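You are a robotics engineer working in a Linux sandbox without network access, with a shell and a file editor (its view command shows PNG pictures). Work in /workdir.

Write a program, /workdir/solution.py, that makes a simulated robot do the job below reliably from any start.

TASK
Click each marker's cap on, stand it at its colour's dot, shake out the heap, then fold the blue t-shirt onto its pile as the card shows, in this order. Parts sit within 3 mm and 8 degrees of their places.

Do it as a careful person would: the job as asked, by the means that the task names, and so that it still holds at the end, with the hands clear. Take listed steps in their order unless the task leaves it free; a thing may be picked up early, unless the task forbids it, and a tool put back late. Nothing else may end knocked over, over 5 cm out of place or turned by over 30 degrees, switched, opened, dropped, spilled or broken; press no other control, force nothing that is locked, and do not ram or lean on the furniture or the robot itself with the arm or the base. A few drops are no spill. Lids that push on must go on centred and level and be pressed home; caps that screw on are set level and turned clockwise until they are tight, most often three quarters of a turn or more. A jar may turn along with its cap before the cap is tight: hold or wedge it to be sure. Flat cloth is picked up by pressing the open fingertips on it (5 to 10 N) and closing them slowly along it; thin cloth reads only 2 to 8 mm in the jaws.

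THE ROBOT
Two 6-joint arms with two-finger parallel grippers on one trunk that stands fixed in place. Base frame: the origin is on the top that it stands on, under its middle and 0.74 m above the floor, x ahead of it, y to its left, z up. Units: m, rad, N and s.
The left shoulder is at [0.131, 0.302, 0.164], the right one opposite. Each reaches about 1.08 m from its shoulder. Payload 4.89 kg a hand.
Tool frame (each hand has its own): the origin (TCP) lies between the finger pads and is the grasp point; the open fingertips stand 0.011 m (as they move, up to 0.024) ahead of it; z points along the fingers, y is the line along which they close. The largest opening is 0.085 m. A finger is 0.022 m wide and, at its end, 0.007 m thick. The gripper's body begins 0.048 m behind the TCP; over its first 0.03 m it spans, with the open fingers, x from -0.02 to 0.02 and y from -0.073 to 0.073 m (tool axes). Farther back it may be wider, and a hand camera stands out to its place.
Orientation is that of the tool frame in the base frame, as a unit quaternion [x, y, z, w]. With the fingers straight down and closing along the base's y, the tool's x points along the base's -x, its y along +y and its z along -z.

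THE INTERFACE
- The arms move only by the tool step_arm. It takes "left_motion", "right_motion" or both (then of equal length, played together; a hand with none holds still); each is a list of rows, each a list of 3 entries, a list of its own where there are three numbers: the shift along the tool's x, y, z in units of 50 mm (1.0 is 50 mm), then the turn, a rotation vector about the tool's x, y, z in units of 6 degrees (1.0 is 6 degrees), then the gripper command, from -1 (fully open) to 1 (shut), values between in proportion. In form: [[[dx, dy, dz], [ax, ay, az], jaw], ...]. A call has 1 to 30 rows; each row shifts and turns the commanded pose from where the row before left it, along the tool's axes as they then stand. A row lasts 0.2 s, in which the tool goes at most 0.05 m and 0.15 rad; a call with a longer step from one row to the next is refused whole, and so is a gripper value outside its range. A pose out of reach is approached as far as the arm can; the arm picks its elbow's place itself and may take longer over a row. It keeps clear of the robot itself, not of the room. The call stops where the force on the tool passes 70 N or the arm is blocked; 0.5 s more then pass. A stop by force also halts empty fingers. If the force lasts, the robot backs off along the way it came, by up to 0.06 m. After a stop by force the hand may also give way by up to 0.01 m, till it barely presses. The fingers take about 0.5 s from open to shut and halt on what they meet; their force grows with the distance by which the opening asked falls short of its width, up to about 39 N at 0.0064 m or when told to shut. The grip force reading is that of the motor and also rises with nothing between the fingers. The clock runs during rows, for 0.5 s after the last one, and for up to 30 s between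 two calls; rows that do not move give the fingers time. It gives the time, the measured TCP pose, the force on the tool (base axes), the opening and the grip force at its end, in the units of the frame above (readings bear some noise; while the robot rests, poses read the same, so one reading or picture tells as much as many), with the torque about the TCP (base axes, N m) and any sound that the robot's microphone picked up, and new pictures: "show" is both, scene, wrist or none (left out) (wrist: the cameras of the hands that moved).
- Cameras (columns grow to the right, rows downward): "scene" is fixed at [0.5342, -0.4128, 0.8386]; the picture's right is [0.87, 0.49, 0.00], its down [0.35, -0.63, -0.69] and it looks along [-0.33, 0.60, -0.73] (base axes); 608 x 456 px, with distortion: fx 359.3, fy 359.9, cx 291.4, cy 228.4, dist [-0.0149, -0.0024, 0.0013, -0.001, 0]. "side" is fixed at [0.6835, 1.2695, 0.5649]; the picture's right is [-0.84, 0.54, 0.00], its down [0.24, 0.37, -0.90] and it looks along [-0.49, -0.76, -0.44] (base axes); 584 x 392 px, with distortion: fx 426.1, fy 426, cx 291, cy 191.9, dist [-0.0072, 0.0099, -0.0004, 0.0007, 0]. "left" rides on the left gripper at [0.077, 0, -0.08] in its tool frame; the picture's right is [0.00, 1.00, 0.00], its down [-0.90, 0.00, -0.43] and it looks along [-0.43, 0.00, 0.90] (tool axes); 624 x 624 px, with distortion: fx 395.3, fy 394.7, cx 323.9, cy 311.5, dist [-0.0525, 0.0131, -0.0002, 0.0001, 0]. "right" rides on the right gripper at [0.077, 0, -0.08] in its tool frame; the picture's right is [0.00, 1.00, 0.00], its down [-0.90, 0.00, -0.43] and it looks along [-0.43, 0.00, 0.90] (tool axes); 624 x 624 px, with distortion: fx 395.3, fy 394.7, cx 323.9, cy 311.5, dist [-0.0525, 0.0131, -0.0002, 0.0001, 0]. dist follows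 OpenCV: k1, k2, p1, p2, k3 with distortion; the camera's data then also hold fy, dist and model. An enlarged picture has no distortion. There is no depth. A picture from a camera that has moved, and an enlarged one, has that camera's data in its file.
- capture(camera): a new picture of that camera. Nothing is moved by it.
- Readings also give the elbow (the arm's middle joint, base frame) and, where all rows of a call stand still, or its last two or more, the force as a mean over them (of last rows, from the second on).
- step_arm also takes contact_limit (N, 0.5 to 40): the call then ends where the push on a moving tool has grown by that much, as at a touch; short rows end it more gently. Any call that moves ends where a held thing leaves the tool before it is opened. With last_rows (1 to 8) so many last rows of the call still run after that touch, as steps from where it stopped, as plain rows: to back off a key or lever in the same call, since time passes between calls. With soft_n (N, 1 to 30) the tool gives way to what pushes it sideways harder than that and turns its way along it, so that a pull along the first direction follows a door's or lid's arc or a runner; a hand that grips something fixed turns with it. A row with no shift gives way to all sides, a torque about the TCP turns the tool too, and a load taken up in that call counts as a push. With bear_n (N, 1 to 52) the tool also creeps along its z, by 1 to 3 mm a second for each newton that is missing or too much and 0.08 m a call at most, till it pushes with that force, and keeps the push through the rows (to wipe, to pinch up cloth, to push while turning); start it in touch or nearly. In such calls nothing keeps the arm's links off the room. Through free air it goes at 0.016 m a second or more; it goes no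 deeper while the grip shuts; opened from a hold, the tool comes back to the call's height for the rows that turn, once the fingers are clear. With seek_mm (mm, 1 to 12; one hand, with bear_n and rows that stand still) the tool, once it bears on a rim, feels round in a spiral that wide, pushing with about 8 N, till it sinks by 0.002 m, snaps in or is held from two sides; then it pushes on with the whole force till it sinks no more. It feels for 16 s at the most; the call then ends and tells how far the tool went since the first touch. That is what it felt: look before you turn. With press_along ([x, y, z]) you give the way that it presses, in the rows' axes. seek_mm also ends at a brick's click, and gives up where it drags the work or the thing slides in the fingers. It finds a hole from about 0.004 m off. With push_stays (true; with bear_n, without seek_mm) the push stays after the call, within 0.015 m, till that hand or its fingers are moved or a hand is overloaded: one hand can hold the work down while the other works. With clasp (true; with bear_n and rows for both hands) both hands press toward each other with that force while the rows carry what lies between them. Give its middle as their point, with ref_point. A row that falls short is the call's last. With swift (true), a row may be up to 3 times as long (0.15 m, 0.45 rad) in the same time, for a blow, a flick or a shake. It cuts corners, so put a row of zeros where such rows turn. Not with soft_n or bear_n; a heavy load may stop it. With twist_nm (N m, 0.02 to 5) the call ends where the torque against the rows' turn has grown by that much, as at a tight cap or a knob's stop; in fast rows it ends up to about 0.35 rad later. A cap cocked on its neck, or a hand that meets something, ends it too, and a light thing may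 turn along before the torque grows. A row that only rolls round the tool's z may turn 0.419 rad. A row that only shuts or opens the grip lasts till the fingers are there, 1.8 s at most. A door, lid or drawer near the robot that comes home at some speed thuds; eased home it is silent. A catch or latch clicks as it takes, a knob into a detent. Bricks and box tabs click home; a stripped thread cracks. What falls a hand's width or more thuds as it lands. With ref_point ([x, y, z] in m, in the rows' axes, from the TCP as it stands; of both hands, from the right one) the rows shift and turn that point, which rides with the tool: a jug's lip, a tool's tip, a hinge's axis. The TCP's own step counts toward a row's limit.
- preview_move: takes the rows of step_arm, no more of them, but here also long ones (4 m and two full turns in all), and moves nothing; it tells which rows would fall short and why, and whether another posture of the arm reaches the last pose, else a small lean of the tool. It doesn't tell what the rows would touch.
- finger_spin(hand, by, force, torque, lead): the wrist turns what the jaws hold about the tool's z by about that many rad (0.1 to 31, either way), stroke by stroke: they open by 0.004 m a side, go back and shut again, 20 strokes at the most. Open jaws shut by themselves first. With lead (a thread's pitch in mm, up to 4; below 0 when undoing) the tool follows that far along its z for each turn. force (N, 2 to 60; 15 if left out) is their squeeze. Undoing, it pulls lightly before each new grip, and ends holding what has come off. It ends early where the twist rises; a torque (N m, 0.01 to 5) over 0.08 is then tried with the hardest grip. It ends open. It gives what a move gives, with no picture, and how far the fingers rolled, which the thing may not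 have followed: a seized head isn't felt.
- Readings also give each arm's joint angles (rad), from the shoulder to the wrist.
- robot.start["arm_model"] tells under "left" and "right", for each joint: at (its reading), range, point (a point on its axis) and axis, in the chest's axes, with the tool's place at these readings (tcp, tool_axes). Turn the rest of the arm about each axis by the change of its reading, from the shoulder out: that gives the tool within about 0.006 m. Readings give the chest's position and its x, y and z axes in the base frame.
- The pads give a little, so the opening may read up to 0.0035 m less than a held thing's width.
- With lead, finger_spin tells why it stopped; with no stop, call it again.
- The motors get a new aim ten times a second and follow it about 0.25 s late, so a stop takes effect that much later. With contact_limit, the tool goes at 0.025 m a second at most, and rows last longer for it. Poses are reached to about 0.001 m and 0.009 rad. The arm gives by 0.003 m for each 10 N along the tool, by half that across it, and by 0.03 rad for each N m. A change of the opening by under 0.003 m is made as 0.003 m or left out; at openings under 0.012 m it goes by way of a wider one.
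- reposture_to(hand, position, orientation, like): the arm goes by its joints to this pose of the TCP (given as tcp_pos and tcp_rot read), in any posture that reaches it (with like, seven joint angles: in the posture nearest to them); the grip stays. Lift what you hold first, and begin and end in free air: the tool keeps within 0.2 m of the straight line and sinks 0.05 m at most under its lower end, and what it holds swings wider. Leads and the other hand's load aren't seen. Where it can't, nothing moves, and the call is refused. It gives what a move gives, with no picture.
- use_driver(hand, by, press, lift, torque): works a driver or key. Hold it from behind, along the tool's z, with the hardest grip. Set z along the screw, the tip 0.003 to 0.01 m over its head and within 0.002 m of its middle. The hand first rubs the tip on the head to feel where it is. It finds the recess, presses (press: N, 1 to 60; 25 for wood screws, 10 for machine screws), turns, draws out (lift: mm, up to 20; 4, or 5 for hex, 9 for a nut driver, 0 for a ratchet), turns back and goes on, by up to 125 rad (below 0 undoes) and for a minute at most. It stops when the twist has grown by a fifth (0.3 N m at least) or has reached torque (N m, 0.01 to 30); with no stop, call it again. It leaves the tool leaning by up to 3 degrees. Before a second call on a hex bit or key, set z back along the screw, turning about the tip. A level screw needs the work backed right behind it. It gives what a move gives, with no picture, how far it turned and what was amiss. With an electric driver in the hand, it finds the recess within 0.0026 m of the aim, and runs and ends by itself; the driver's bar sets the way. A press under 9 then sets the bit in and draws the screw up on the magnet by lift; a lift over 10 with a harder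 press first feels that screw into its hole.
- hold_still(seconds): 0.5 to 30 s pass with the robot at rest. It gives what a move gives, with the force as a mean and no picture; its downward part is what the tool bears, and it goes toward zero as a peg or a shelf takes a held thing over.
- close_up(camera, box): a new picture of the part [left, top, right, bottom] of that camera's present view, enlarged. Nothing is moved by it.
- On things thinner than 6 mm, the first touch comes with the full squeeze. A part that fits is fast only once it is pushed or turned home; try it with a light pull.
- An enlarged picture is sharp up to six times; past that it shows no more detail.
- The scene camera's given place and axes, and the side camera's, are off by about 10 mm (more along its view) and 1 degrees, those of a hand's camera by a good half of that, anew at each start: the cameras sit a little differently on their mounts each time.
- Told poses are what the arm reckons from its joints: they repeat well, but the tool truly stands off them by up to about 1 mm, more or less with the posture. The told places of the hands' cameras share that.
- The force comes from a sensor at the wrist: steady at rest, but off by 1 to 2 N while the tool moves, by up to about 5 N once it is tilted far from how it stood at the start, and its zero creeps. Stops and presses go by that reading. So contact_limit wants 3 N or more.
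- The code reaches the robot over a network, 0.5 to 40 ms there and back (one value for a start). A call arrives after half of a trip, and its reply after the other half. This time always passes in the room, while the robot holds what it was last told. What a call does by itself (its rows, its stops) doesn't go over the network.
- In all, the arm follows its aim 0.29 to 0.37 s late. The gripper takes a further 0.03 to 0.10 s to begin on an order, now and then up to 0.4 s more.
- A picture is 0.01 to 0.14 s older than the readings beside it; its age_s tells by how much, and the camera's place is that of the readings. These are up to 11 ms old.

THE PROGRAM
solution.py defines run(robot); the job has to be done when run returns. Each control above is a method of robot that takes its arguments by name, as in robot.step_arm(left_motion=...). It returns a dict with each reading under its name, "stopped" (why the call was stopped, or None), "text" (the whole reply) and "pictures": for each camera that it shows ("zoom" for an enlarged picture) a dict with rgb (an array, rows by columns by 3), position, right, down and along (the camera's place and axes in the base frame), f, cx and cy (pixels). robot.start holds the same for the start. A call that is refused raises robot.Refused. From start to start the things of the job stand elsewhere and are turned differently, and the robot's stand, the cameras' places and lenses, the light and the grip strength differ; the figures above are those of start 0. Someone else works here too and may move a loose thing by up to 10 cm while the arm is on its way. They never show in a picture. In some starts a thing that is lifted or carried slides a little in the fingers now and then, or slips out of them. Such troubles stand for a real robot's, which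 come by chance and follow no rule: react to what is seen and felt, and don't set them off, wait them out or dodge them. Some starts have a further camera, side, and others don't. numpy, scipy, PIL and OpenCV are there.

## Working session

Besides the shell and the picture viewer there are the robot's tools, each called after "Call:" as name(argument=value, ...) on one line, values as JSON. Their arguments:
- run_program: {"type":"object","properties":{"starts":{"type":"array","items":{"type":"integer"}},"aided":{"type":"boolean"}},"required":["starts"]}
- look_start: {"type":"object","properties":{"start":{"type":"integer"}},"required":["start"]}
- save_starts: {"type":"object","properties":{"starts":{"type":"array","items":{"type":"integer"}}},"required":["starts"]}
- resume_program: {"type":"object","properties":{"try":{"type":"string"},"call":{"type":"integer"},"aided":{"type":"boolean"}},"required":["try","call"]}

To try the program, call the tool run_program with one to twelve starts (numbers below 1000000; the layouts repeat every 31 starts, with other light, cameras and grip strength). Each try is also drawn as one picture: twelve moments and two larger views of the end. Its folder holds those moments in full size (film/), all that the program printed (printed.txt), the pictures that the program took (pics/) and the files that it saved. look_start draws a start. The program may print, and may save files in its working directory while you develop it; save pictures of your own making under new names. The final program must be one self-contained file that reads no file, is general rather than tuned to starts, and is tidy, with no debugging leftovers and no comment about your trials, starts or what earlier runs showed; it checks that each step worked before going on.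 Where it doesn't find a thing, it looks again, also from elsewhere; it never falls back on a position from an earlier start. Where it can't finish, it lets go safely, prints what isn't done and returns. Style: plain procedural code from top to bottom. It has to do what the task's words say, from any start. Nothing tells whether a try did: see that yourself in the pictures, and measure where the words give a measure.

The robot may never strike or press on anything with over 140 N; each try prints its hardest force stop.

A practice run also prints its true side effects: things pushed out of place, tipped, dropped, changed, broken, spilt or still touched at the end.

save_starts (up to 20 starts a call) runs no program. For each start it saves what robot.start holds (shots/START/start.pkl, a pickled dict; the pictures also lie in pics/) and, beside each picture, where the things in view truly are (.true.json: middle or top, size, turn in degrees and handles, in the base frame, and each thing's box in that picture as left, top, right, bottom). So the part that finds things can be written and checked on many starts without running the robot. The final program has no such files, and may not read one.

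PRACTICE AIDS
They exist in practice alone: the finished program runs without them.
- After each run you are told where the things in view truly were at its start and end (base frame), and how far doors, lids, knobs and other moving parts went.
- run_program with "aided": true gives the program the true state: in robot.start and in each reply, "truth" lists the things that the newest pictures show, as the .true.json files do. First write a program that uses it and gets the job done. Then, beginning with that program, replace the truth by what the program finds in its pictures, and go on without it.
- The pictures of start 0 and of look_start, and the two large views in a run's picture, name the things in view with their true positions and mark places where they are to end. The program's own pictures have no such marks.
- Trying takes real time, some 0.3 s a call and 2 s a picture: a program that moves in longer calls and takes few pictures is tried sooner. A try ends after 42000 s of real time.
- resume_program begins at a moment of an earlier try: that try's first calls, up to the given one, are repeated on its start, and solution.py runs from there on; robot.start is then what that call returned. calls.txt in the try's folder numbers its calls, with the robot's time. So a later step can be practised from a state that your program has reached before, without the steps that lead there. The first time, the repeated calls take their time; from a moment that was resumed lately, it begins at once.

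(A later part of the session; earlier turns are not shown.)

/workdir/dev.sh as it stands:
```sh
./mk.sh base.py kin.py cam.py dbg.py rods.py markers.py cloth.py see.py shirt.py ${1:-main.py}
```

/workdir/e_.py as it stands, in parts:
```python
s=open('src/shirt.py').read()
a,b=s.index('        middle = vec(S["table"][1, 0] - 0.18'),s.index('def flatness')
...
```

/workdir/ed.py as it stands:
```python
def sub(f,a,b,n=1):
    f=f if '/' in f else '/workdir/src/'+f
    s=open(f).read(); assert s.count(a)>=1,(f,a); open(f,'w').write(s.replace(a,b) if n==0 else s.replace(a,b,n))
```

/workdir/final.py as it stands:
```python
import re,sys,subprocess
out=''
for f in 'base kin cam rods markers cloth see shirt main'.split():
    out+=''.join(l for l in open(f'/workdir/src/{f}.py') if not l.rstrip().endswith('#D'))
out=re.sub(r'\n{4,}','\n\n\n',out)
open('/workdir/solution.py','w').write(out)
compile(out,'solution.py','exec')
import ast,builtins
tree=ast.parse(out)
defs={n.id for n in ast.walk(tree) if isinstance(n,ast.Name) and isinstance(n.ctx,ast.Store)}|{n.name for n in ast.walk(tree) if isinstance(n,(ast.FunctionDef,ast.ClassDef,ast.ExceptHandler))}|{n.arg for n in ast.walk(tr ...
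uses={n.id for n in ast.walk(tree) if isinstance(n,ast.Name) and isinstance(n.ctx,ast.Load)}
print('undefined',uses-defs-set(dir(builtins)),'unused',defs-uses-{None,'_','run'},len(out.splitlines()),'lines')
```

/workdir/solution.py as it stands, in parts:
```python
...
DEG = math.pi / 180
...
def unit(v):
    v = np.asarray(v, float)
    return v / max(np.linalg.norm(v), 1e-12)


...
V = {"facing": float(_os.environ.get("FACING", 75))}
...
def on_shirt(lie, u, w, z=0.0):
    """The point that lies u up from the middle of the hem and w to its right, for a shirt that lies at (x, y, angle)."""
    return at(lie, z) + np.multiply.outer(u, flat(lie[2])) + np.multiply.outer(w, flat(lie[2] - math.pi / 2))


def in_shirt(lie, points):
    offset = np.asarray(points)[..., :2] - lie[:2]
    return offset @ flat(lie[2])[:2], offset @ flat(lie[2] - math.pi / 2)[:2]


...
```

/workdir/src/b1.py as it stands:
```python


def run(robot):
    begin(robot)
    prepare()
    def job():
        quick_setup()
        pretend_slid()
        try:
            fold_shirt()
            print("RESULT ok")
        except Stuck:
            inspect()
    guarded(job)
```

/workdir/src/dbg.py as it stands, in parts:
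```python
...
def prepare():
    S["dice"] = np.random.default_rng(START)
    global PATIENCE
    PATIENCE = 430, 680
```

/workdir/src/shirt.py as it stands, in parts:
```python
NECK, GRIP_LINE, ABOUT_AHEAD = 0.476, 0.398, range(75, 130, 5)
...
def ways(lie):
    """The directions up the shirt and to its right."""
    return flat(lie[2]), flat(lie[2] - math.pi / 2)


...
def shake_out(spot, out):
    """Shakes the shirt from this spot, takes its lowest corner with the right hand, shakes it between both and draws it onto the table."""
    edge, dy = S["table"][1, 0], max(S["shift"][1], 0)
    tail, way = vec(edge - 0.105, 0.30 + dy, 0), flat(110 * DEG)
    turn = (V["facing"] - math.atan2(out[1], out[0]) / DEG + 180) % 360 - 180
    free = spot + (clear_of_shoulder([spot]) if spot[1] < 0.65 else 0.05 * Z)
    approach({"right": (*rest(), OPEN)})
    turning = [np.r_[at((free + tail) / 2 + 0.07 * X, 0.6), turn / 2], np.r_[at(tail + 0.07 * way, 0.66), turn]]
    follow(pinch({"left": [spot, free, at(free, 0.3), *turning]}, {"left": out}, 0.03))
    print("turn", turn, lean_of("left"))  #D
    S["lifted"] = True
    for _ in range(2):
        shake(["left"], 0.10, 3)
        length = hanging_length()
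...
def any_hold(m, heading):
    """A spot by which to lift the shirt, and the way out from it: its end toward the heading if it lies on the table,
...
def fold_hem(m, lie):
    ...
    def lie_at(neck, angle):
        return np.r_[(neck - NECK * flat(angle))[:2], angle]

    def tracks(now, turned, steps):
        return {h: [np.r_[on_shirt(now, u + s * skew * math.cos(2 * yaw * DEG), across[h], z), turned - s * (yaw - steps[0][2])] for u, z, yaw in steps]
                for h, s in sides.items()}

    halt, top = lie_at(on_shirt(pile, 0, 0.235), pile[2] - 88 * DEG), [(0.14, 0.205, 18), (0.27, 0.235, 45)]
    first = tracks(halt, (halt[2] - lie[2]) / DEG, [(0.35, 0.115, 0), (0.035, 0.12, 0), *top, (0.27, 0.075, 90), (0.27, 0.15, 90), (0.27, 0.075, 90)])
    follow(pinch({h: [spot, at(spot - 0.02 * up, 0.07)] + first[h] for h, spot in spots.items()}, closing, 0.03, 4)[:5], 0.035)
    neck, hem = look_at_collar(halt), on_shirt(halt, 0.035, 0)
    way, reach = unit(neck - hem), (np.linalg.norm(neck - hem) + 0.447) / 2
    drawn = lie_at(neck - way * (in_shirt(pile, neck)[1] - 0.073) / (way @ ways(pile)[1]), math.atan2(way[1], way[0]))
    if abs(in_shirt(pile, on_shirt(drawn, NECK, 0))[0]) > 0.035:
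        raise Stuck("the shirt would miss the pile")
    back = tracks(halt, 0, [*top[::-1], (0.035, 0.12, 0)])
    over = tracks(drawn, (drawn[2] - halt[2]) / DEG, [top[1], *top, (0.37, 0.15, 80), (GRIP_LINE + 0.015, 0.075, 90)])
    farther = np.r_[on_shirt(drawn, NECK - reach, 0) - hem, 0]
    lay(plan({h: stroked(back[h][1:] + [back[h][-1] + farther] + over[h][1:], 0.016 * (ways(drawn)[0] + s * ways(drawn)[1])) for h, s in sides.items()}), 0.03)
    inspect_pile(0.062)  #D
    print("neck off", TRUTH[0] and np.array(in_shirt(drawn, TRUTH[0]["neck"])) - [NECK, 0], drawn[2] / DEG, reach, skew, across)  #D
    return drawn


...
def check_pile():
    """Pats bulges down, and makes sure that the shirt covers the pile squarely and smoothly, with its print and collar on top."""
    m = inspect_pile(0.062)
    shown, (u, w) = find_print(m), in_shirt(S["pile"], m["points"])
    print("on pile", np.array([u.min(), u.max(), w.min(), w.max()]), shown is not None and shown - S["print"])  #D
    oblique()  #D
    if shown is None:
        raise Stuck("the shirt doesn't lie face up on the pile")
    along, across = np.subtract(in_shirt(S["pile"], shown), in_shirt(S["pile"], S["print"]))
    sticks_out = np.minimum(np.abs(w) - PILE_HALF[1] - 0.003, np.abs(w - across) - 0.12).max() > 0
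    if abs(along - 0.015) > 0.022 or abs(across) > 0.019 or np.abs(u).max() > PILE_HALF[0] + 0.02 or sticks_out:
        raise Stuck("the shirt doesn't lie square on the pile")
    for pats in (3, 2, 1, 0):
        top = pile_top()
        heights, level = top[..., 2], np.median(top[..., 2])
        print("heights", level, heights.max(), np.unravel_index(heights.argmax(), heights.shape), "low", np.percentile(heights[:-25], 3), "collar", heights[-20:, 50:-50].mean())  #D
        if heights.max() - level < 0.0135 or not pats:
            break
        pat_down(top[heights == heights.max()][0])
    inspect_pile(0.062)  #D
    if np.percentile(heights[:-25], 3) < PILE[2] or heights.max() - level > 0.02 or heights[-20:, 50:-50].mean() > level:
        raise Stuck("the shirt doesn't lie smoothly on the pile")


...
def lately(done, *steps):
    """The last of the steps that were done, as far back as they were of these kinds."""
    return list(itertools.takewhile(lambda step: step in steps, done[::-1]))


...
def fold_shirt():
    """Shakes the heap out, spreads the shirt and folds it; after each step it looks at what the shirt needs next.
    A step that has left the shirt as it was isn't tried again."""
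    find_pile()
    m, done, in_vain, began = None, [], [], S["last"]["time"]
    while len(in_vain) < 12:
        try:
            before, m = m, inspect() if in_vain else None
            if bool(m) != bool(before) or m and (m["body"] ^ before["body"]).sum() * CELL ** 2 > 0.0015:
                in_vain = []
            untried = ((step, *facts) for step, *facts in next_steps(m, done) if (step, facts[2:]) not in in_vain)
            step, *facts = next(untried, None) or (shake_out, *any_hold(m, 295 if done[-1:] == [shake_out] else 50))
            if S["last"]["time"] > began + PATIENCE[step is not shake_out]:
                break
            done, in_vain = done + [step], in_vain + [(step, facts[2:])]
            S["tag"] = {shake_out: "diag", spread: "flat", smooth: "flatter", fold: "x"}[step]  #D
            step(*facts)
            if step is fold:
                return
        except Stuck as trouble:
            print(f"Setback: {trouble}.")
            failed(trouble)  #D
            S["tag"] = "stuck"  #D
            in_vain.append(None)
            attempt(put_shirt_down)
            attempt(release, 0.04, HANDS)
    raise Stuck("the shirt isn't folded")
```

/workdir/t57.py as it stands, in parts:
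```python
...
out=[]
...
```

```bash
cd /workdir && python - <<'E'
from ed import sub
sub('shirt.py','''    turn = (V["facing"] - math.atan2(out[1], out[0]) / DEG + 180) % 360 - 180
''','''    turn = ((125 - math.atan2(out[1], out[0]) / DEG + 180) % 360 - 180) * (spot[2] >= 0)
''')
sub('shirt.py','''    way, reach = unit(neck - hem), (np.linalg.norm(neck - hem) + 0.447) / 2
    drawn = lie_at(neck - way * (in_shirt(pile, neck)[1] - 0.073) / (way @ ways(pile)[1]), math.atan2(way[1], way[0]))
''','''    way, reach, pull = unit(neck - hem), (np.linalg.norm(neck - hem) + 0.447) / 2, in_shirt(pile, neck)[1] - 0.073
    # A collar that lies off the line stays mostly off it while the strip is drawn on.
    course = unit(way + 3 * ways(halt)[0])
    drawn = lie_at(neck - pull * course, math.atan2(course[1], course[0]))
''')
sub('shirt.py','''    farther = np.r_[on_shirt(drawn, NECK - reach, 0) - hem, 0]''','''    farther = np.r_[neck - (pull + reach) * way - hem, 0]''')
sub('shirt.py','''on_shirt(drawn, NECK, 0))[0]) > 0.035:''','''on_shirt(drawn, NECK, 0))[0]) > 0.045:''')
sub('shirt.py','''abs(across) > 0.019''','''abs(across + 0.002) > 0.022''')
sub('shirt.py','''any_hold(m, 295 if done[-1:] == [shake_out] else 50)''','''any_hold(m, 295 if len(lately(done, shake_out)) % 3 else 50)''')
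E
grep -n "follow(pinch({\"left\": \[spot, free" -B4 -A1 src/shirt_v8.py runs/081_start155/solution.py | cut -c1-220; cat src/rods.py src/markers.py
```

```text
src/shirt_v8.py-139-    edge, dy = S["table"][1, 0], max(S["shift"][1], 0)
src/shirt_v8.py-140-    tail, way = vec(edge - 0.125, 0.30 + dy, 0), flat(110 * DEG)
src/shirt_v8.py-141-    free = spot + (clear_of_shoulder([spot]) if spot[1] < 0.65 else 0.05 * Z)
src/shirt_v8.py-142-    approach({"right": (*rest(), OPEN)})
src/shirt_v8.py:143:    follow(pinch({"left": [spot, free, at(free, 0.3), at((free + tail) / 2 + 0.07 * X, 0.6), at(tail + 0.07 * way, 0.66)]}, {"left": out}, 0.03))
src/shirt_v8.py-144-    S["lifted"] = True
--
runs/081_start155/solution.py-1718-    edge, dy = S["table"][1, 0], max(S["shift"][1], 0)
runs/081_start155/solution.py-1719-    tail, way = vec(edge - 0.125, 0.30 + dy, 0), flat(110 * DEG)
runs/081_start155/solution.py-1720-    free = spot + (clear_of_shoulder([spot]) if spot[1] < 0.65 else 0.05 * Z)
runs/081_start155/solution.py-1721-    approach({"right": (*rest(), OPEN)})
runs/081_start155/solution.py:1722:    follow(pinch({"left": [spot, free, at(free, 0.3), at((free + tail) / 2 + 0.07 * X, 0.6), at(tail + 0.07 * way, 0.66)]}, {"left": out}, 0.03))
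runs/081_start155/solution.py-1723-    S["lifted"] = True


LENGTHS = {"cap": 0.042, "marker": 0.100, "capped": 0.142}
RADIUS = 0.0091
COMPASS = np.array([flat(k * math.pi / 12)[:2] for k in range(24)]).T


def ends(rod):
    return rod["centre"] - rod["axis"] * rod["length"] / 2, rod["centre"] + rod["axis"] * rod["length"] / 2


def outline_miss(v, blob, a, b):
    """By how many pixels the patch reaches past the outline of a rod from a to b, in each direction."""
    axis = unit(b - a)
    miss = (blob @ COMPASS).max(0) - (project(v, np.vstack([ring(a, axis, RADIUS), ring(b, axis, RADIUS)])) @ COMPASS).max(0)
    return miss - 0.8 * np.clip(miss.mean(), -2.0, 0.5)


def fit_rod(sights, middle, axis, length):
    """The lying or standing rod whose outline best matches the patches in these views, and the miss that is left, in metres."""
    def rod(x):
        return {"centre": x[:3], "axis": spin(Z, x[3]) @ axis, "length": x[4] if axis[2] == 0 else length}

    def misses(x):
        return np.concatenate([outline_miss(v, blob, *ends(rod(x))) * np.linalg.norm(middle - v["place"]) / v["lens"][0, 0] for v, blob in sights])

    fit = least_squares(misses, np.r_[middle, 0, length], x_scale=[0.01, 0.01, 0.01, 0.3, 0.01], max_nfev=25)
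    return dict(rod(fit.x), miss=np.sqrt(np.mean(fit.fun ** 2)))


def hull_of(pixels):
    return cv2.convexHull(pixels.astype(np.int32))[:, 0].astype(float)


def hulls(v, colour):
    """The outlines of the patches of that colour; also of close pairs of them, since glare may split a patch."""
    whole = [hull_of(b) for b in blobs(v, colour) if b.min() > 1 and b.max() < len(v["rgb"]) - 2]
    pairs = [(a, b, hull_of(np.vstack([a, b]))) for a, b in itertools.combinations(whole, 2)]
    return whole + [pair[2] for pair in pairs if np.dot([cv2.contourArea(np.float32(h)) for h in pair], [1, 1, -0.65]) > 0]


def guess(v, hull, z):
    points = on_level(v, hull, z)
    (x, y), sides, angle = cv2.minAreaRect((points[:, :2] * 1000).astype(np.float32))
    return vec(x, y, z * 1000) / 1000, flat((angle + 90 * (sides[1] > sides[0])) * DEG), max(sides) / 1000, min(sides) / 1000


def find_rods(views, colours):
    """Caps, markers and capped markers that lie about, by colour and kind; a marker's axis points to its tip."""
    rods = {}
    for colour, level in itertools.product(colours, (0.018, 0.056)):
        seen = [(v, h, *guess(v, h, level)) for v in views for h in hulls(v, colour)]
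        seen = [s for s in seen if 0.016 < s[4] < 0.18 and 0.012 < s[5] < 0.04]
        for first, second in itertools.combinations(seen, 2):
            middle, axis, length = first[2:5]
            if unit(middle - first[0]["place"]) @ unit(middle - second[0]["place"]) > 0.98:
                continue
            if np.linalg.norm(middle - second[2]) > 0.025 or abs(length - second[4]) > 0.04:
                continue
            tries = [(middle, axis, length - 0.004)] + [(middle + 0.012 * Z, -Z, LENGTHS["cap"])] * (length < 0.06)
            rod = min((fit_rod([first[:2], second[:2]], *t) for t in tries), key=lambda r: r["miss"] + 0.1 * max(0, 0.036 - r["length"]))
            kind, floor = min(LENGTHS, key=lambda k: abs(LENGTHS[k] - rod["length"])), floor_under(rod["centre"])
            raised = rod["centre"][2] - floor - (rod["length"] / 2 if rod["axis"][2] else 0.008 if kind == "marker" else 0.009)
            rod["miss"] += 0.1 * abs(LENGTHS[kind] - rod["length"]) + 0.0007 * (floor > 0.03) + 0.05 * min(abs(raised), 0.008)
            if rod["miss"] < rods.get((colour, kind), {"miss": 0.0022})["miss"] and -0.01 < raised < 0.022:
                rod.update(colour=colour, kind=kind, length=LENGTHS[kind], level=bool(abs(raised) < (0.004 if kind == "cap" else 0.007)))
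                sight = first[0]["place"] + second[0]["place"] - 2 * rod["centre"]
                rods[colour, kind] = dict(rod, centre=rod["centre"] - raised * rod["level"] * sight / sight[2])
    return {key: dict(rod, axis=rod["axis"] * tip_side(rod, views)) for key, rod in rods.items()}


def tip_side(rod, views):
    """1 if the rod's axis points to a marker's white neck, or to the seam between its faceted barrel and its round cap; else -1."""
    def likeness(v, way):
        if rod["kind"] == "marker":
            return (0.05 + np.hypot(*chroma(sample(v, rod["centre"] + np.linspace(0.054, 0.066, 7)[:, None] * way))).mean()) ** -3
        girdle = ring(rod["centre"] + 0.029 * way, way, RADIUS, 32)
        girdle = girdle[(girdle - girdle.mean(0)) @ unit(v["place"] - rod["centre"]) > 0.004]
        change = sum(np.sign(step) * np.log(sample(v, girdle + step / 1000 * way) + 20).sum(1) for step in (-7, -5, -3, 3, 5, 7))
        return np.abs(np.diff(change)).sum()

    clear = [v for v in views if rod["kind"] != "cap" and tinted(sample(v, np.linspace(*ends(rod), 24)[3:-3]), rod["colour"]).mean() > 0.6]
    return max((1, -1), key=lambda side: sum([likeness(v, side * rod["axis"]) for v in clear], 0.001) * (3 + side * rod["axis"][1]))


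def floor_under(p):
    return max([0.0] + [high[2] for low, high in boxes()[[0, 3, 4]] if (low[:2] - 0.002 < p[:2]).all() and (p[:2] < high[:2] + 0.002).all()])


def refit(v, rod):
    """The rod's place in one more view, or None if it isn't there."""
    def placed(x):
        return dict(rod, centre=rod["centre"] + at(x, 0), axis=spin(Z, x[2]) @ rod["axis"])

    scale, best = np.linalg.norm(rod["centre"] - v["place"]) / v["lens"][0, 0], (0.002 if rod["level"] else 0.003, None)
    for hull in hulls(v, rod["colour"]):
        offset = guess(v, hull, rod["centre"][2])[0] - rod["centre"]
        if np.linalg.norm(offset) < 0.02:
            fit = least_squares(lambda x: outline_miss(v, hull, *ends(placed(x))) * scale, at(offset, 0), x_scale=[0.01, 0.01, 0.3], max_nfev=25)
            unmoved = "miss" in rod and np.linalg.norm(fit.x * [1, 1, 0.02]) < 0.006
            best = min(best, (np.sqrt(np.mean(fit.fun ** 2)), rod if unmoved else placed(fit.x)), key=lambda b: b[0])
    return best[1]


DOTS = vec(0.1475, 0.108, BLOCK_TOP)
PARK = {"left": (vec(0.34, 0.72, 0.32), tool(180, 0)), "right": (vec(0.50, -0.30, 0.30), tool(180, 0))}
ASIDE = (vec(-0.1, 0.9, 0.3), tool(250, 0), OPEN)
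SLOPES = [tool(heading, tilt)[:, 2] for tilt in (0, 15, 30, 45, 57) for heading in range(0, 360, 20 if tilt else 360)]


def lookout(hand, target, distance, headings, other=None, tilts=(8, 18, 28, 40, 55, 70)):
    """The steepest pose with room from which the hand's camera sees the target."""
    for tilt, heading in itertools.product(tilts, headings):
        p, R = aim(target, tool(heading, tilt), distance)
        if room(hand, p, R, other) > 0.015:
            return p, R, OPEN
    raise Stuck("there is no room to look")


def add_view(views, target, distance, heading, tilt):
    """Adds the right hand's view of the target from about this heading and tilt."""
    travel("right", *lookout("right", target, distance, heading + np.array([0, -20, 20, -40]), None, (tilt, tilt + 15)), high=0.12)
    views.append(snap("right"))


def park(hand):
    travel(hand, *PARK[hand], high=0.12)


def step_aside(hand):
    places = {"left": (vec(0.36, 0.58, 0.09), tool(150, 0)), "right": (vec(0.40, -0.30, 0.09) + S["shift"], tool(180, 35))}
    travel(hand, *places[hand], high=0.085)


def grip(hand, width):
    go({hand: (*pose(hand), width)})


def place_room(middle):
    """Sets where the board and the table are, from the middle of the dots."""
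    S["shift"] = at(middle - DOTS, 0)
    S["table"] = np.array([[-0.33, -0.63], [0.52, 0.80]]) + S["shift"][:2]


def set_up_cameras():
    """Finds the marker block and measures, from its dots, how both hand cameras sit."""
    park("left")
    for place in [(0.42, -0.03, 0.40), (0.36, 0.10, 0.34), (0.40, -0.12, 0.34)]:
        travel("right", vec(*place), tool(180, 24))
        views = [snap("right")]
        dots = find_dots(views[0])
        if len(dots) == len(COLOURS):
            break
    else:
        raise Stuck("the marker block's dots aren't found")
    middle = on_level(views[0], list(dots.values()), BLOCK_TOP).mean(0)
    place_room(middle)
    for hand, turn, start in (("right", 1, 180), ("left", -1, 155)):
        for heading, tilt, distance, across in [(0, 12, 0.30, 0), (0, 45, 0.22, 0), (-55, 30, 0.21, 0.15), (5, 28, 0.24, -0.3)]:
            p, R = aim(middle, tool(start + turn * heading, tilt), distance, across, 0.1)
            if room(hand, p, R) > 0.005:
                travel(hand, p, R)
                views.append(snap(hand))
        park(hand)
    if fit_mounts(views) > 1.5:
        raise Stuck("the views of the dots don't agree")
    place_room(dots_middle())


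def dots_middle():
    return np.mean(list(S["dots"].values()), axis=0)


def along_block():
    ordered = sorted(S["dots"].values(), key=lambda p: p[1])
    return unit(at(ordered[-1] - ordered[0], 0))


def hole_of(colour):
    return at(S["dots"][colour] + 0.0283 * np.cross(Z, along_block()), BLOCK_TOP)


def find_block():
    """Measures anew where the dots are, from two near views that agree."""
    target, found = dots_middle(), []
    for heading, tilt, distance in [(180, 12, 0.30), (180, 45, 0.22), (150, 30, 0.22), (180, 30, 0.38), (200, 35, 0.24), (170, 25, 0.24)]:
        views = []
        dots = find_dots(views[0]) if attempt(add_view, views, target, distance, heading, tilt) else {}
        if len(dots) == len(COLOURS):
            found.append(on_level(views[0], [dots[c] for c in COLOURS], BLOCK_TOP))
            target = found[-1].mean(0)
        if len(found) > 1 and np.abs(found[-1] - found[-2]).max() < 0.003:
            print("block", (np.mean(found[-2:], axis=0) - list(S["dots"].values()))[[0, 3], :2].ravel() * 1000, np.abs(found[-1] - found[-2]).max())  #D
            S["dots"] = dict(zip(COLOURS, np.mean(found[-2:], axis=0)))
            S["block moved"] = at(dots_middle() - DOTS - S["shift"], 0)
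            return carry_standing()
    raise Stuck("the marker block's dots aren't found")


def slide_block(moved):
    """Slides the block by its near end till it stands so far from where it was at first."""
    for _ in range(3):
        if np.linalg.norm(moved - S["block moved"]) < 0.006:
            return
        along = along_block()
        R = tool(math.atan2(along[1], along[0]) / DEG + 180, -35)
        p = dots_middle() - 0.072 * along + 0.0205 * np.cross(Z, along) - 0.024 * Z - 0.008 * R[:, 2]
        travel("right", p - 0.06 * R[:, 2], R, OPEN, high=0.10)
        if not go(right=(p, R), step=0.01, contact_limit=5)["stopped"]:
            grip("right", 0.064)
            go(right=(p + moved - S["block moved"], R), step=0.005, contact_limit=12)
            say("slid")  #D
            grip("right", OPEN)
        go(right=(pose("right")[0] - 0.07 * R[:, 2], R))
        S["dots"] = {c: spot + at(pose("right")[0] + 0.07 * R[:, 2] - p, 0) for c, spot in S["dots"].items()}
        carry_standing()
        find_block()
    raise Stuck("the marker block doesn't slide")


def standing_rod(colour):
    return {"colour": colour, "kind": "standing", "length": LENGTHS["capped"], "centre": at(hole_of(colour), 0.088), "axis": Z}


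def carry_standing():
    S["rods"].update({(colour, kind): standing_rod(colour) for colour, kind in S["rods"] if kind == "standing"})


def clear_the_shoulder():
    """Slides the block away if the left shoulder would sweep through markers that stand in it."""
    x, y, _ = max(map(hole_of, COLOURS), key=lambda p: p[1]) - ARM_BASE * [1, -1, 1]
    slide_block(S["block moved"] - max(0, y + math.sqrt(max(0.252 ** 2 - x ** 2, 0))) * vec(-0.1, 1, 0))


def known(colour):
    kinds = {kind for c, kind in S["rods"] if c == colour}
    return bool(kinds & {"capped", "standing"}) or kinds == {"cap", "marker"}


def survey():
    """Looks over the board, then farther and from more sides, till every marker and cap is found."""
    ways = [(0.33, -0.10, 0.36, 180, 22), (0.15, -0.12, 0.33, 180, 10), (0.30, -0.12, 0.30, 215, 38), (0.15, -0.12, 0.30, 140, 35),
            (0.05, -0.04, 0.30, 140, 12), (0.05, -0.04, 0.34, 200, 30), (0.05, -0.17, 0.30, 190, 30), (0.05, -0.02, 0.30, 100, 25),
            (0.30, -0.28, 0.35, 200, 15), (0.30, -0.28, 0.35, 150, 40), (0.35, 0.15, 0.35, 140, 15), (0.35, 0.15, 0.35, 190, 40),
            (0.20, 0.08, 0.33, 90, 8), (0.12, 0.18, 0.38, 130, 20), (-0.12, -0.12, 0.42, 170, 35), (-0.12, 0.0, 0.42, 130, 30)]
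    views, standing = [], {key: rod for key, rod in S["rods"].items() if rod["kind"] == "standing"}
    park("left")
    for k, (x, y, *way) in enumerate(ways):
        attempt(add_view, views, vec(x, y, 0.02) + S["shift"], *(way + S["dice"].normal(size=3) * [0.01, 6, 3]))
        if k >= 3 and k % 2:
            S["rods"] = standing | find_rods(views, [c for c in COLOURS if (c, "standing") not in standing])
            if all(map(known, COLOURS)):
                break
    keep("survey", views)  #D
    print("survey", len(views), *[f"\n   {key} {r['centre']} {r['axis']} {r.get('miss', 0):.4f} {r.get('level')}" for key, r in S["rods"].items()])  #D


def hover_over(p, R):
    return p - 0.045 * R[..., 2] + 0.03 * Z, R


def grasps(rod, hand, spots, slopes, slant=0.85, lengthwise=False):
    """Ways to take the rod at these spots along it, with the fingers along each slope, the best first: (place, axes, opening)."""
    found, size = [], rod["length"] if lengthwise else 0.0185
    for z, spot, side in itertools.product([z for z in slopes if abs(z @ rod["axis"]) < slant], spots, (1, -1)):
        across = unit(np.cross(z, rod["axis"]))
        R = frame(z - (z @ rod["axis"]) * rod["axis"], side * rod["axis"]) if lengthwise else frame(z, side * across)
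        point, sine = rod["centre"] + spot * (across if lengthwise else rod["axis"]), abs(R[:, 2] @ rod["axis"])
        p = point - 0.017 * R[:, 2]
        free = room(hand, *stacked([(p, R), (p + 0.015 * Z, R), hover_over(p, R)])).min()
< truncated lines 284-338 >
...e(0, 360, 45))
    else:
        spots = itertools.product(np.linspace(0.175, 0.45, 41), [held["length"] / 2 - 0.19], [90])
    for x, y, angle in spots:
        rod = {key: held[key] for key in ("colour", "kind", "length")} | {"centre": vec(x, y, 0.0192) + S["shift"], "axis": flat(angle * DEG), "level": True}
        p, R = holding(held, rod["centre"], rod["axis"])
        centres = np.linspace(ends(rod)[0], ends(rod)[1] + 0.03 * rod["axis"] * (rod["kind"] == "marker"), 8)
        if min(clutter(centres + 0.004 * Z, np.full(8, 0.0095)), clutter(*hand_balls(p + 0.003 * Z, R, opening(hand) + 0.012))) > 0:
            wide = min([np.linalg.norm(r["centre"] - centres, axis=1).min() for r in S["rods"].values()] + [0.055])
            free = min(room(hand, p, R), room(hand, at(hover_over(p, R)[0], 0.11), R))
            merit = wide + min(free, 0.03) + min(np.linalg.norm((rod["centre"] - ARM_BASE)[:2]), 0.31) / 2 - 0.05 * abs(x + S["shift"][0] - held["from"][0])
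            if free > 0.008:
                best = max(best, (merit + 0.005 * S["failures"] * S["dice"].random(), p, R, rod), key=lambda b: b[0])
    if len(best) == 1:
        raise Stuck("there is no room to put a thing down")
    _, p, R, rod = best
    travel(hand, p + 0.025 * Z, R, high=0.085)
    go({hand: (p - 0.002 * Z, R), "step": 0.004}, contact_limit=3)
    print("laid", rod["centre"], rod["axis"], pose(hand)[0] - p)  #D
    grip(hand, opening(hand) + 0.014)
    del S["held"][hand]
    S["rods"][rod["colour"], rod["kind"]] = dict(rod, centre=at(rod["centre"], 0.018))
    go({hand: (pose(hand)[0] - 0.03 * R[:, 2], R)}, {hand: (at(hover_over(p, R)[0], 0.11), R)})
    step_aside(hand)


def shifts_of(rod):
    """The shifts along and across the rod that nothing blocks, each with the space that it would gain."""
    but, along, body = [(rod["colour"], rod["kind"])], unit(at(rod["axis"], 0)), np.linspace(*ends(rod), 8)
    for shift in np.outer([0.07, -0.07], along).tolist() + np.outer([0.018, -0.018], np.cross(Z, along)).tolist():
        places = np.linspace(body, body + shift, 8)
        beside, above = clutter(places + 0.002 * Z, 0.004, but), clutter(places[:, :, None] + 0.02 * Z, 0, but).mean(1)
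        if beside.min() > min(beside[0], 0) - 0.001 and places[-1, :, 0].max() < max(body[:, 0].max(), S["table"][1, 0] - 0.05):
            yield np.array(shift), above[-1] - above[0]


def make_room(rod):
    """Presses on a rod that the fingers can't get around, or on one that lies against it, and draws it to where there is more space."""
    best, body = (-np.inf,), np.linspace(*ends(rod), 12)
    near = {key: r for key, r in S["rods"].items() if r["kind"] != "standing" and apart(np.linspace(*ends(r), 12), body, 0.033) < 0}
    for key, shift, gain in [(key, *found) for key in near for found in shifts_of(near[key])]:
        for heading, tilt in itertools.product(range(0, 360, 15), range(-50, 51, 10)):
            R, axis = tool(heading, tilt), near[key]["axis"]
            p = fingers_at(near[key]["centre"] - 0.11 * (shift @ axis) * axis + RADIUS * Z, R)
            poses = stacked([hover_over(p, R), (p, R), (p + shift / 2, R), (p + shift, R), hover_over(p + shift, R)])
            free = min(room("right", *poses).min(), clutter(*hand_balls(*poses, 0.0), but=list(near)).min() + 0.008, 0.025)
            merit = free + 2 * gain + 0.1 * np.linalg.norm(shift) - 0.0001 * abs(tilt) * max(abs(R[:, 1] @ axis), 1 - abs(unit(shift) @ axis))
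            if free > 0.008:
                best = max(best, (merit + 0.003 * S["dice"].random(), key, p, R, shift), key=lambda b: b[0])
    if len(best) == 1:
        raise Stuck(f"the {rod['colour']} {rod['kind']} can't be reached")
    _, key, p, R, shift = best
    print("drag", key, best[0], R[:, 2], R[:, 1], shift)  #D
    S["drag"] = key, shift  #D
    travel("right", *hover_over(p, R), 0.0, high=0.10)
    go(right=(p + 0.012 * Z, R))
    go(right=(p + 0.001 * Z, R), step=0.004)
    del S["rods"][key]
    go({"right": pose("right"), "rows": 3}, {"right": (pose("right")[0] + shift, R), "step": 0.004}, bear_n=4)
    say("dragged")  #D
    go({"right": (pose("right")[0] + 0.008 * Z, R), "step": 0.003}, {"right": hover_over(*pose("right"))})


def move_into_the_open(rod):
    """Puts a rod that lies awkwardly where it is easier to take."""
    for hand, lengthwise in itertools.product(("right", "left"), (False, True)):
        if not lengthwise:
            ways = grasps(rod, hand, (0, 0.007, -0.007, 0.014, -0.014), SLOPES)
        elif rod["kind"] == "cap" and rod["axis"][2] == 0:
            slopes = [spin(rod["axis"], tilt * DEG) @ -Z for tilt in range(-50, 51, 5)]
            ways = grasps(rod, hand, np.array([0, 5, -5, 8, -8, 11, -11, 13, -13]) / 1000, slopes, lengthwise=True)
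        if ways:
            pick(hand, rod, *ways[0])
            return lay_down(hand)
    make_room(rod)


def meeting(cap, marker):
    """How the left hand brings the marker and the right one the cap together: the room that they have, the marker's way and the two poses."""
    joint, best = vec(0.34, -0.11, 0.085) + S["shift"], (-np.inf,)
    for heading, mine, theirs in itertools.product(range(150, 391, 30), (-45, -25, 0, 25, 45), (-45, -25, 0, 25, 45)):
        way = flat(heading * DEG)
        a, b = holding(marker, joint - 0.05 * way, way, mine), holding(cap, joint + 0.021 * way, -way, theirs)
        free = min(room("left", *a, b), room("right", *b, a), 0.04) - 0.0001 * (abs(mine) + abs(theirs))
        if free > best[0]:
            (c, r), (d, s) = hand_balls(*a, 0.03), hand_balls(*b, 0.04)
            free = min(free, apart(c, d, r[:, None] + s), 3 * clutter(c, r), 3 * clutter(d, s), 2 * room("left", *a),
                       *(room("right", b[0] + back, b[1], a) for back in (0.06 * way, -0.04 * b[1][:, 2])))
            best = max(best, (free, way, a, b), key=lambda m: m[0])
    print("meeting", best[0], best[1], best[2][1][:, 2], best[3][1][:, 2])  #D
    if best[0] < 0.002:
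        raise Stuck("the hands have no room to meet")
    return best[1:]


def mouth_side(cap):
    """1 if the held cap's axis points to its mouth, else -1: the end that faces the camera is either a plain disc or a ring."""
    v, (p, R) = snap("right"), pose("right")
    centre, axis = p + R @ cap["centre"], R @ cap["axis"]
    side = 1 if axis @ (v["place"] - centre) > 0 else -1
    keep("mouth", [dict(v, centre=centre, axis=side * axis)])  #D
    for beyond in np.linspace(0.017, 0.025, 9):
        end = centre + side * axis * beyond
        disc = sample(v, np.vstack([ring(end, axis, r) for r in (0.002, 0.004, 0.0055, 0.007)]))
        past = sample(v, ring(end + side * axis * 0.003, axis, RADIUS))
        if tinted(disc, cap["colour"]).mean() > 0.95 and tinted(past, cap["colour"]).mean() < 0.7 and np.log(disc.max(1) + 6).std() < 0.06:
            print("mouth away")  #D
            return -side
    print("mouth near")  #D
    return side


def feel_for_hole(way, push, wide):
    call("step_arm", right_motion=[[[0, 0, 0], [0, 0, 0], 1.0]] * 3, bear_n=push, seek_mm=wide, press_along=(pose("right")[1].T @ way).tolist())


def push_together():
    """Puts the held cap over the held marker's tip and pushes till it clicks. False if the tip meets the cap's closed end."""
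    way, a, (p, R) = meeting(S["held"]["right"], S["held"]["left"])

    def short():
        return (pose("right")[0] - p - pose("left")[0] + a[0]) @ way

    travel("left", *a, high=0.085)
    p = p + V.get("off", 0) * unit(np.cross(way, S["dice"].normal(size=3)))  #D
    travel("right", p + 0.048 * way, R, high=0.085)
    S["heard"], before = "", 1
    for limit in (30, 40, 50, 50):
        go(right=(pose("right")[0] - (short() + 0.004) * way, R), step=0.004, contact_limit=4)
        print("short by", round(short(), 4), force("right") @ way)  #D
        for step in np.linspace(0.002, 0.004, 10):
            if "snap" not in S["heard"] and abs(short()) < 0.009 and force("right") @ way < limit:
                go(right=(pose("right")[0] - step * way, R))
        check_hold(*HANDS)
        print("heard", S["heard"], round(force("right") @ way), round(short(), 4))  #D
        if "snap" in S["heard"]:
            return True
        if abs(short()) > max(before - 0.003, 0.009):
            break
        before = short()
        feel_for_hole(-way, 8, 3)
        print("felt", round(short(), 4), (pose("right")[0] - p - short() * way) * 1000, S["last"]["time"])  #D
    say("no click")  #D
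    go({"right": (pose("right")[0] + 0.02 * way, R), "step": 0.006}, {"right": (p + 0.06 * way, R), "step": 0.012})
    step_aside("right")
    return False


def cap_grasps(colour):
    cap = S["rods"][colour, "cap"]
    return grasps(cap, "right", (0, 0.006, -0.006), SLOPES, 0.4) * cap["level"]


def click_cap(colour):
    """Takes the cap in the right hand and the marker in the left, clicks them together and lays the marker back."""
    step_aside("right")
    for_cap, cap, marker = cap_grasps(colour), S["rods"].pop((colour, "cap")), S["rods"][colour, "marker"]
    for_marker = grasps(marker, "left", (-0.018,), SLOPES[:19], 0.3) * marker["level"]
    S["rods"][colour, "cap"] = cap
    for rod, ways in [(cap, for_cap), (marker, for_marker)]:
        if not ways:
            return move_into_the_open(rod)
    pick("right", cap, *for_cap[0])
    S["held"]["right"]["axis"] *= mouth_side(S["held"]["right"])
    step_aside("right")
    pick("left", marker, *for_marker[0])
    if not push_together():
        S["held"]["right"]["axis"] *= -1
        if not push_together():
            raise Stuck(f"the {colour} cap doesn't click on")
    held = S["held"]["left"]
    S["held"] = {"left": dict(held, kind="capped", length=LENGTHS["capped"], centre=held["centre"] + 0.021 * held["axis"])}
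    grip("right", 0.035)
    p, R = pose("right")
    go(right=(p - 0.04 * R[:, 2], R))
    step_aside("right")
    lay_down("left")


def stands(colour):
    """Whether a picture shows the marker, with its cap, upright in its hole."""
    for heading, tilt in [(180, 50), (160, 60), (200, 45)]:
        views = []
        if attempt(add_view, views, at(hole_of(colour), 0.10), 0.26, heading, tilt):
            share = tinted(sample(views[0], hole_of(colour) + np.linspace(0.005, 0.105, 40)[:, None] * Z), colour).mean()
            print("stands", colour, share, *[(t["centre"], t.get("tilt")) for t in views[0].get("truth") or [] if t["name"] in (colour + " marker", "marker block")], hole_of(colour))  #D
            if share > 0.75:
                return True
    return False


def stand(colour):
    """Takes the capped marker aslant, turns it upright and lowers it into the hole at its dot."""
    travel("left", *ASIDE, high=0.12)
    clear_the_shoulder()
    rod, hole, front, best = S["rods"][colour, "capped"], hole_of(colour), np.cross(along_block(), Z), (0.005,)
    slopes = [unit(-Z - math.tan(tilt * DEG) * rod["axis"]) for tilt in (10, 20, 30)]
    for rank, way in enumerate(grasps(rod, "right", (0.015, 0.0), slopes) * rod["level"]):
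        for roll in range(0, 360, 15):
            q, Q = holding(in_tool(rod, *way[:2]), standing_rod(colour)["centre"], Z, roll)
            poses = stacked([(q, Q), (q + 0.06 * Z, Q), (q + 0.07 * Z + 0.13 * front, Q), (q + 0.05 * front, Q)])
            free = min(room("right", *poses).min(), 3 * clutter(*hand_balls(*poses, 0.028)).min(), 0.03)
            best = max(best, (free - 0.02 * (1 + unit(at(Q[:, 2], 0)) @ front) - 0.0003 * rank, way, roll), key=lambda b: b[0])
    if len(best) == 1:
        return move_into_the_open(rod)
    print("stand", colour, best[0], best[2])  #D
    pick("right", rod, *best[1])
    p, R = holding(S["held"]["right"], hole + rod["length"] / 2 * Z, Z, best[2])
    travel("right", at(pose("right")[0], 0.17), pose("right")[1])
    travel("right", p + 0.04 * Z + 0.13 * front, R)
    v = snap("right")
    keep("carry", [v])  #D
    moves = [np.linalg.norm(on_level(v, pixel, BLOCK_TOP) - S["dots"][c]) for c, pixel in find_dots(v).items()]
    print("dots", np.array(moves))  #D
    if moves and np.median(moves) > 0.0045 + 0.001 * S["failures"]:
        raise Stuck("the marker block has been moved")
    go({"right": (p + 0.025 * Z, R)}, {"right": (p + 0.012 * Z, R), "step": 0.01})
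    for limit, wide in [(4, 0), (7, 0), (5, 3), (5, 6)]:
        if wide:
            feel_for_hole(-Z, 5, wide)
        go(right=(at(pose("right")[0], p[2] - 0.045), R), step=0.004, contact_limit=limit)
        check_hold("right")
        print("sunk", p - pose("right")[0], force("right"))  #D
        if pose("right")[0][2] < p[2] - 0.024:
            break
    else:
        go({"right": (at(pose("right")[0], p[2] + 0.04), R), "step": 0.01}, {"right": (p + 0.04 * Z + 0.13 * front, R)})
        raise Stuck(f"the {colour} marker doesn't go into its hole")
    grip("right", 0.028)
    del S["held"]["right"]
    q = pose("right")[0] - 0.04 * unit(at(R[:, 2], 0))
    go({"right": (q, R), "step": 0.015}, {"right": (at(q + 0.05 * front, 0.17), R)})
    S["rods"][colour, "standing"] = standing_rod(colour)
    if wide:
        find_block()
    if not stands(colour):
        del S["rods"][colour, "standing"]
        raise Stuck(f"the {colour} marker doesn't stand in its hole")


def put_rods_down():
    """Lays down whatever the hands still hold, and looks anew where everything is."""
    for _ in range(4):
        for hand in ("right", "left"):
            if hand not in S["held"] or opening(hand) < 0.01:
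                S["held"].pop(hand, None)
                attempt(grip, hand, max(0.035, opening(hand)))
            attempt(step_aside, hand)
        if all([attempt(lay_down, hand) for hand in list(S["held"])]):
            survey()
            return find_block()
    raise Stuck("a cap or marker can't be put down")


def loose_markers():
    return [colour for colour in COLOURS if (colour, "standing") not in S["rods"]]


def place_markers():
    """Caps all markers, then stands them up. A colour with which that fails waits till the others have had their turn."""
    failures = dict.fromkeys(COLOURS, 0)
    for _ in range(60):
        if not loose_markers() or max(failures.values()) > 11 or S["held"]:
            return
        if not all(map(known, COLOURS)):
            survey()
        failures = {c: count + 3 * (not known(c)) for c, count in failures.items()}
        bare = [c for c in loose_markers() if (c, "capped") not in S["rods"]]
        if bare:
            order = sorted(filter(known, bare), key=lambda c: (not cap_grasps(c), -S["rods"][c, "cap"]["centre"][0]))
        else:
            order = sorted(loose_markers(), key=lambda c: -S["dots"][c][1])
        if order:
            colour = min(order, key=lambda c: failures[c] // 3)
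            S["failures"] = failures[colour]
            if not attempt(click_cap if bare else stand, colour):
                attempt(put_rods_down)
            failures[colour] = (failures[colour] + 1) * ((colour, "capped" if bare else "standing") not in S["rods"])
```

```bash
cd /workdir && sed -i 's/PATIENCE = 430, 680/PATIENCE = 620, 860/' src/dbg.py && ./dev.sh b1.py && time python dry2.py 4 13 3 2>&1 | tail -30 | cut -c1-200; ./dev.sh; python final.py; ./dev.sh; tail -5 solution.py
```

```text
!! start 4
!! heap pinch l[286.  -0.] cost 1
!! tail pinch r[236. -30.] cost 15
!! diag pinch r[84. 30.] l[229.  15.] cost 115
!! call 46 (8 rows) close {('right', 'gaps'): (0.004, 4)} {'left': [-0.03, 0.68, 0.1], 'right': [0.17, 0.35, 0.1]}
!! flat pinch r[106.  30.] l[ 1. 45.] cost 107
!! one pinch r[106.  30.] l[251.  15.] cost 18
!! bare pinch r[151.  30.] l[241.  15.] cost 22
!! pile pinch l[182.   0.] r[  2. -14.] cost 8
!! time 304.5
!! start 13
!! heap pinch l[286.   0.] cost 1
!! tail pinch r[236. -15.] cost 1
!! diag pinch r[78. -0.] l[223.   0.] cost 21
!! flat pinch r[280. -15.] l[315.  58.] cost 26
!! one pinch r[280. -15.] l[ 65. -15.] cost 3
!! bare pinch r[145.  30.] l[235.  15.] cost 9
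!! pile pinch l[182.   0.] r[  2. -14.] cost 6
!! time 315.0
!! start 3
!! heap pinch l[279.   0.] cost 1
!! tail pinch r[236. -15.] cost 4
!! diag pinch r[81. 15.] l[226.  15.] cost 27
!! flat pinch r[106.  15.] l[321.  45.] cost 26
!! one pinch r[106.  30.] l[71.  0.] cost 5
!! bare pinch r[151.  15.] l[241.  15.] cost 5
!! pile pinch l[182.   0.] r[  2. -14.] cost 6
!! time 284.7
undefined set() unused set() 1842 lines
        print(f"Not done: the {colour} marker doesn't stand capped at its dot.")
    if not folded:
        print("Not done: the blue t-shirt isn't folded onto its pile.")
    let_go()
    print("RESULT", loose_markers(), folded, S["last"]["time"])  #D
real	1m13.314s
user	1m12.904s
sys	0m0.532s
```

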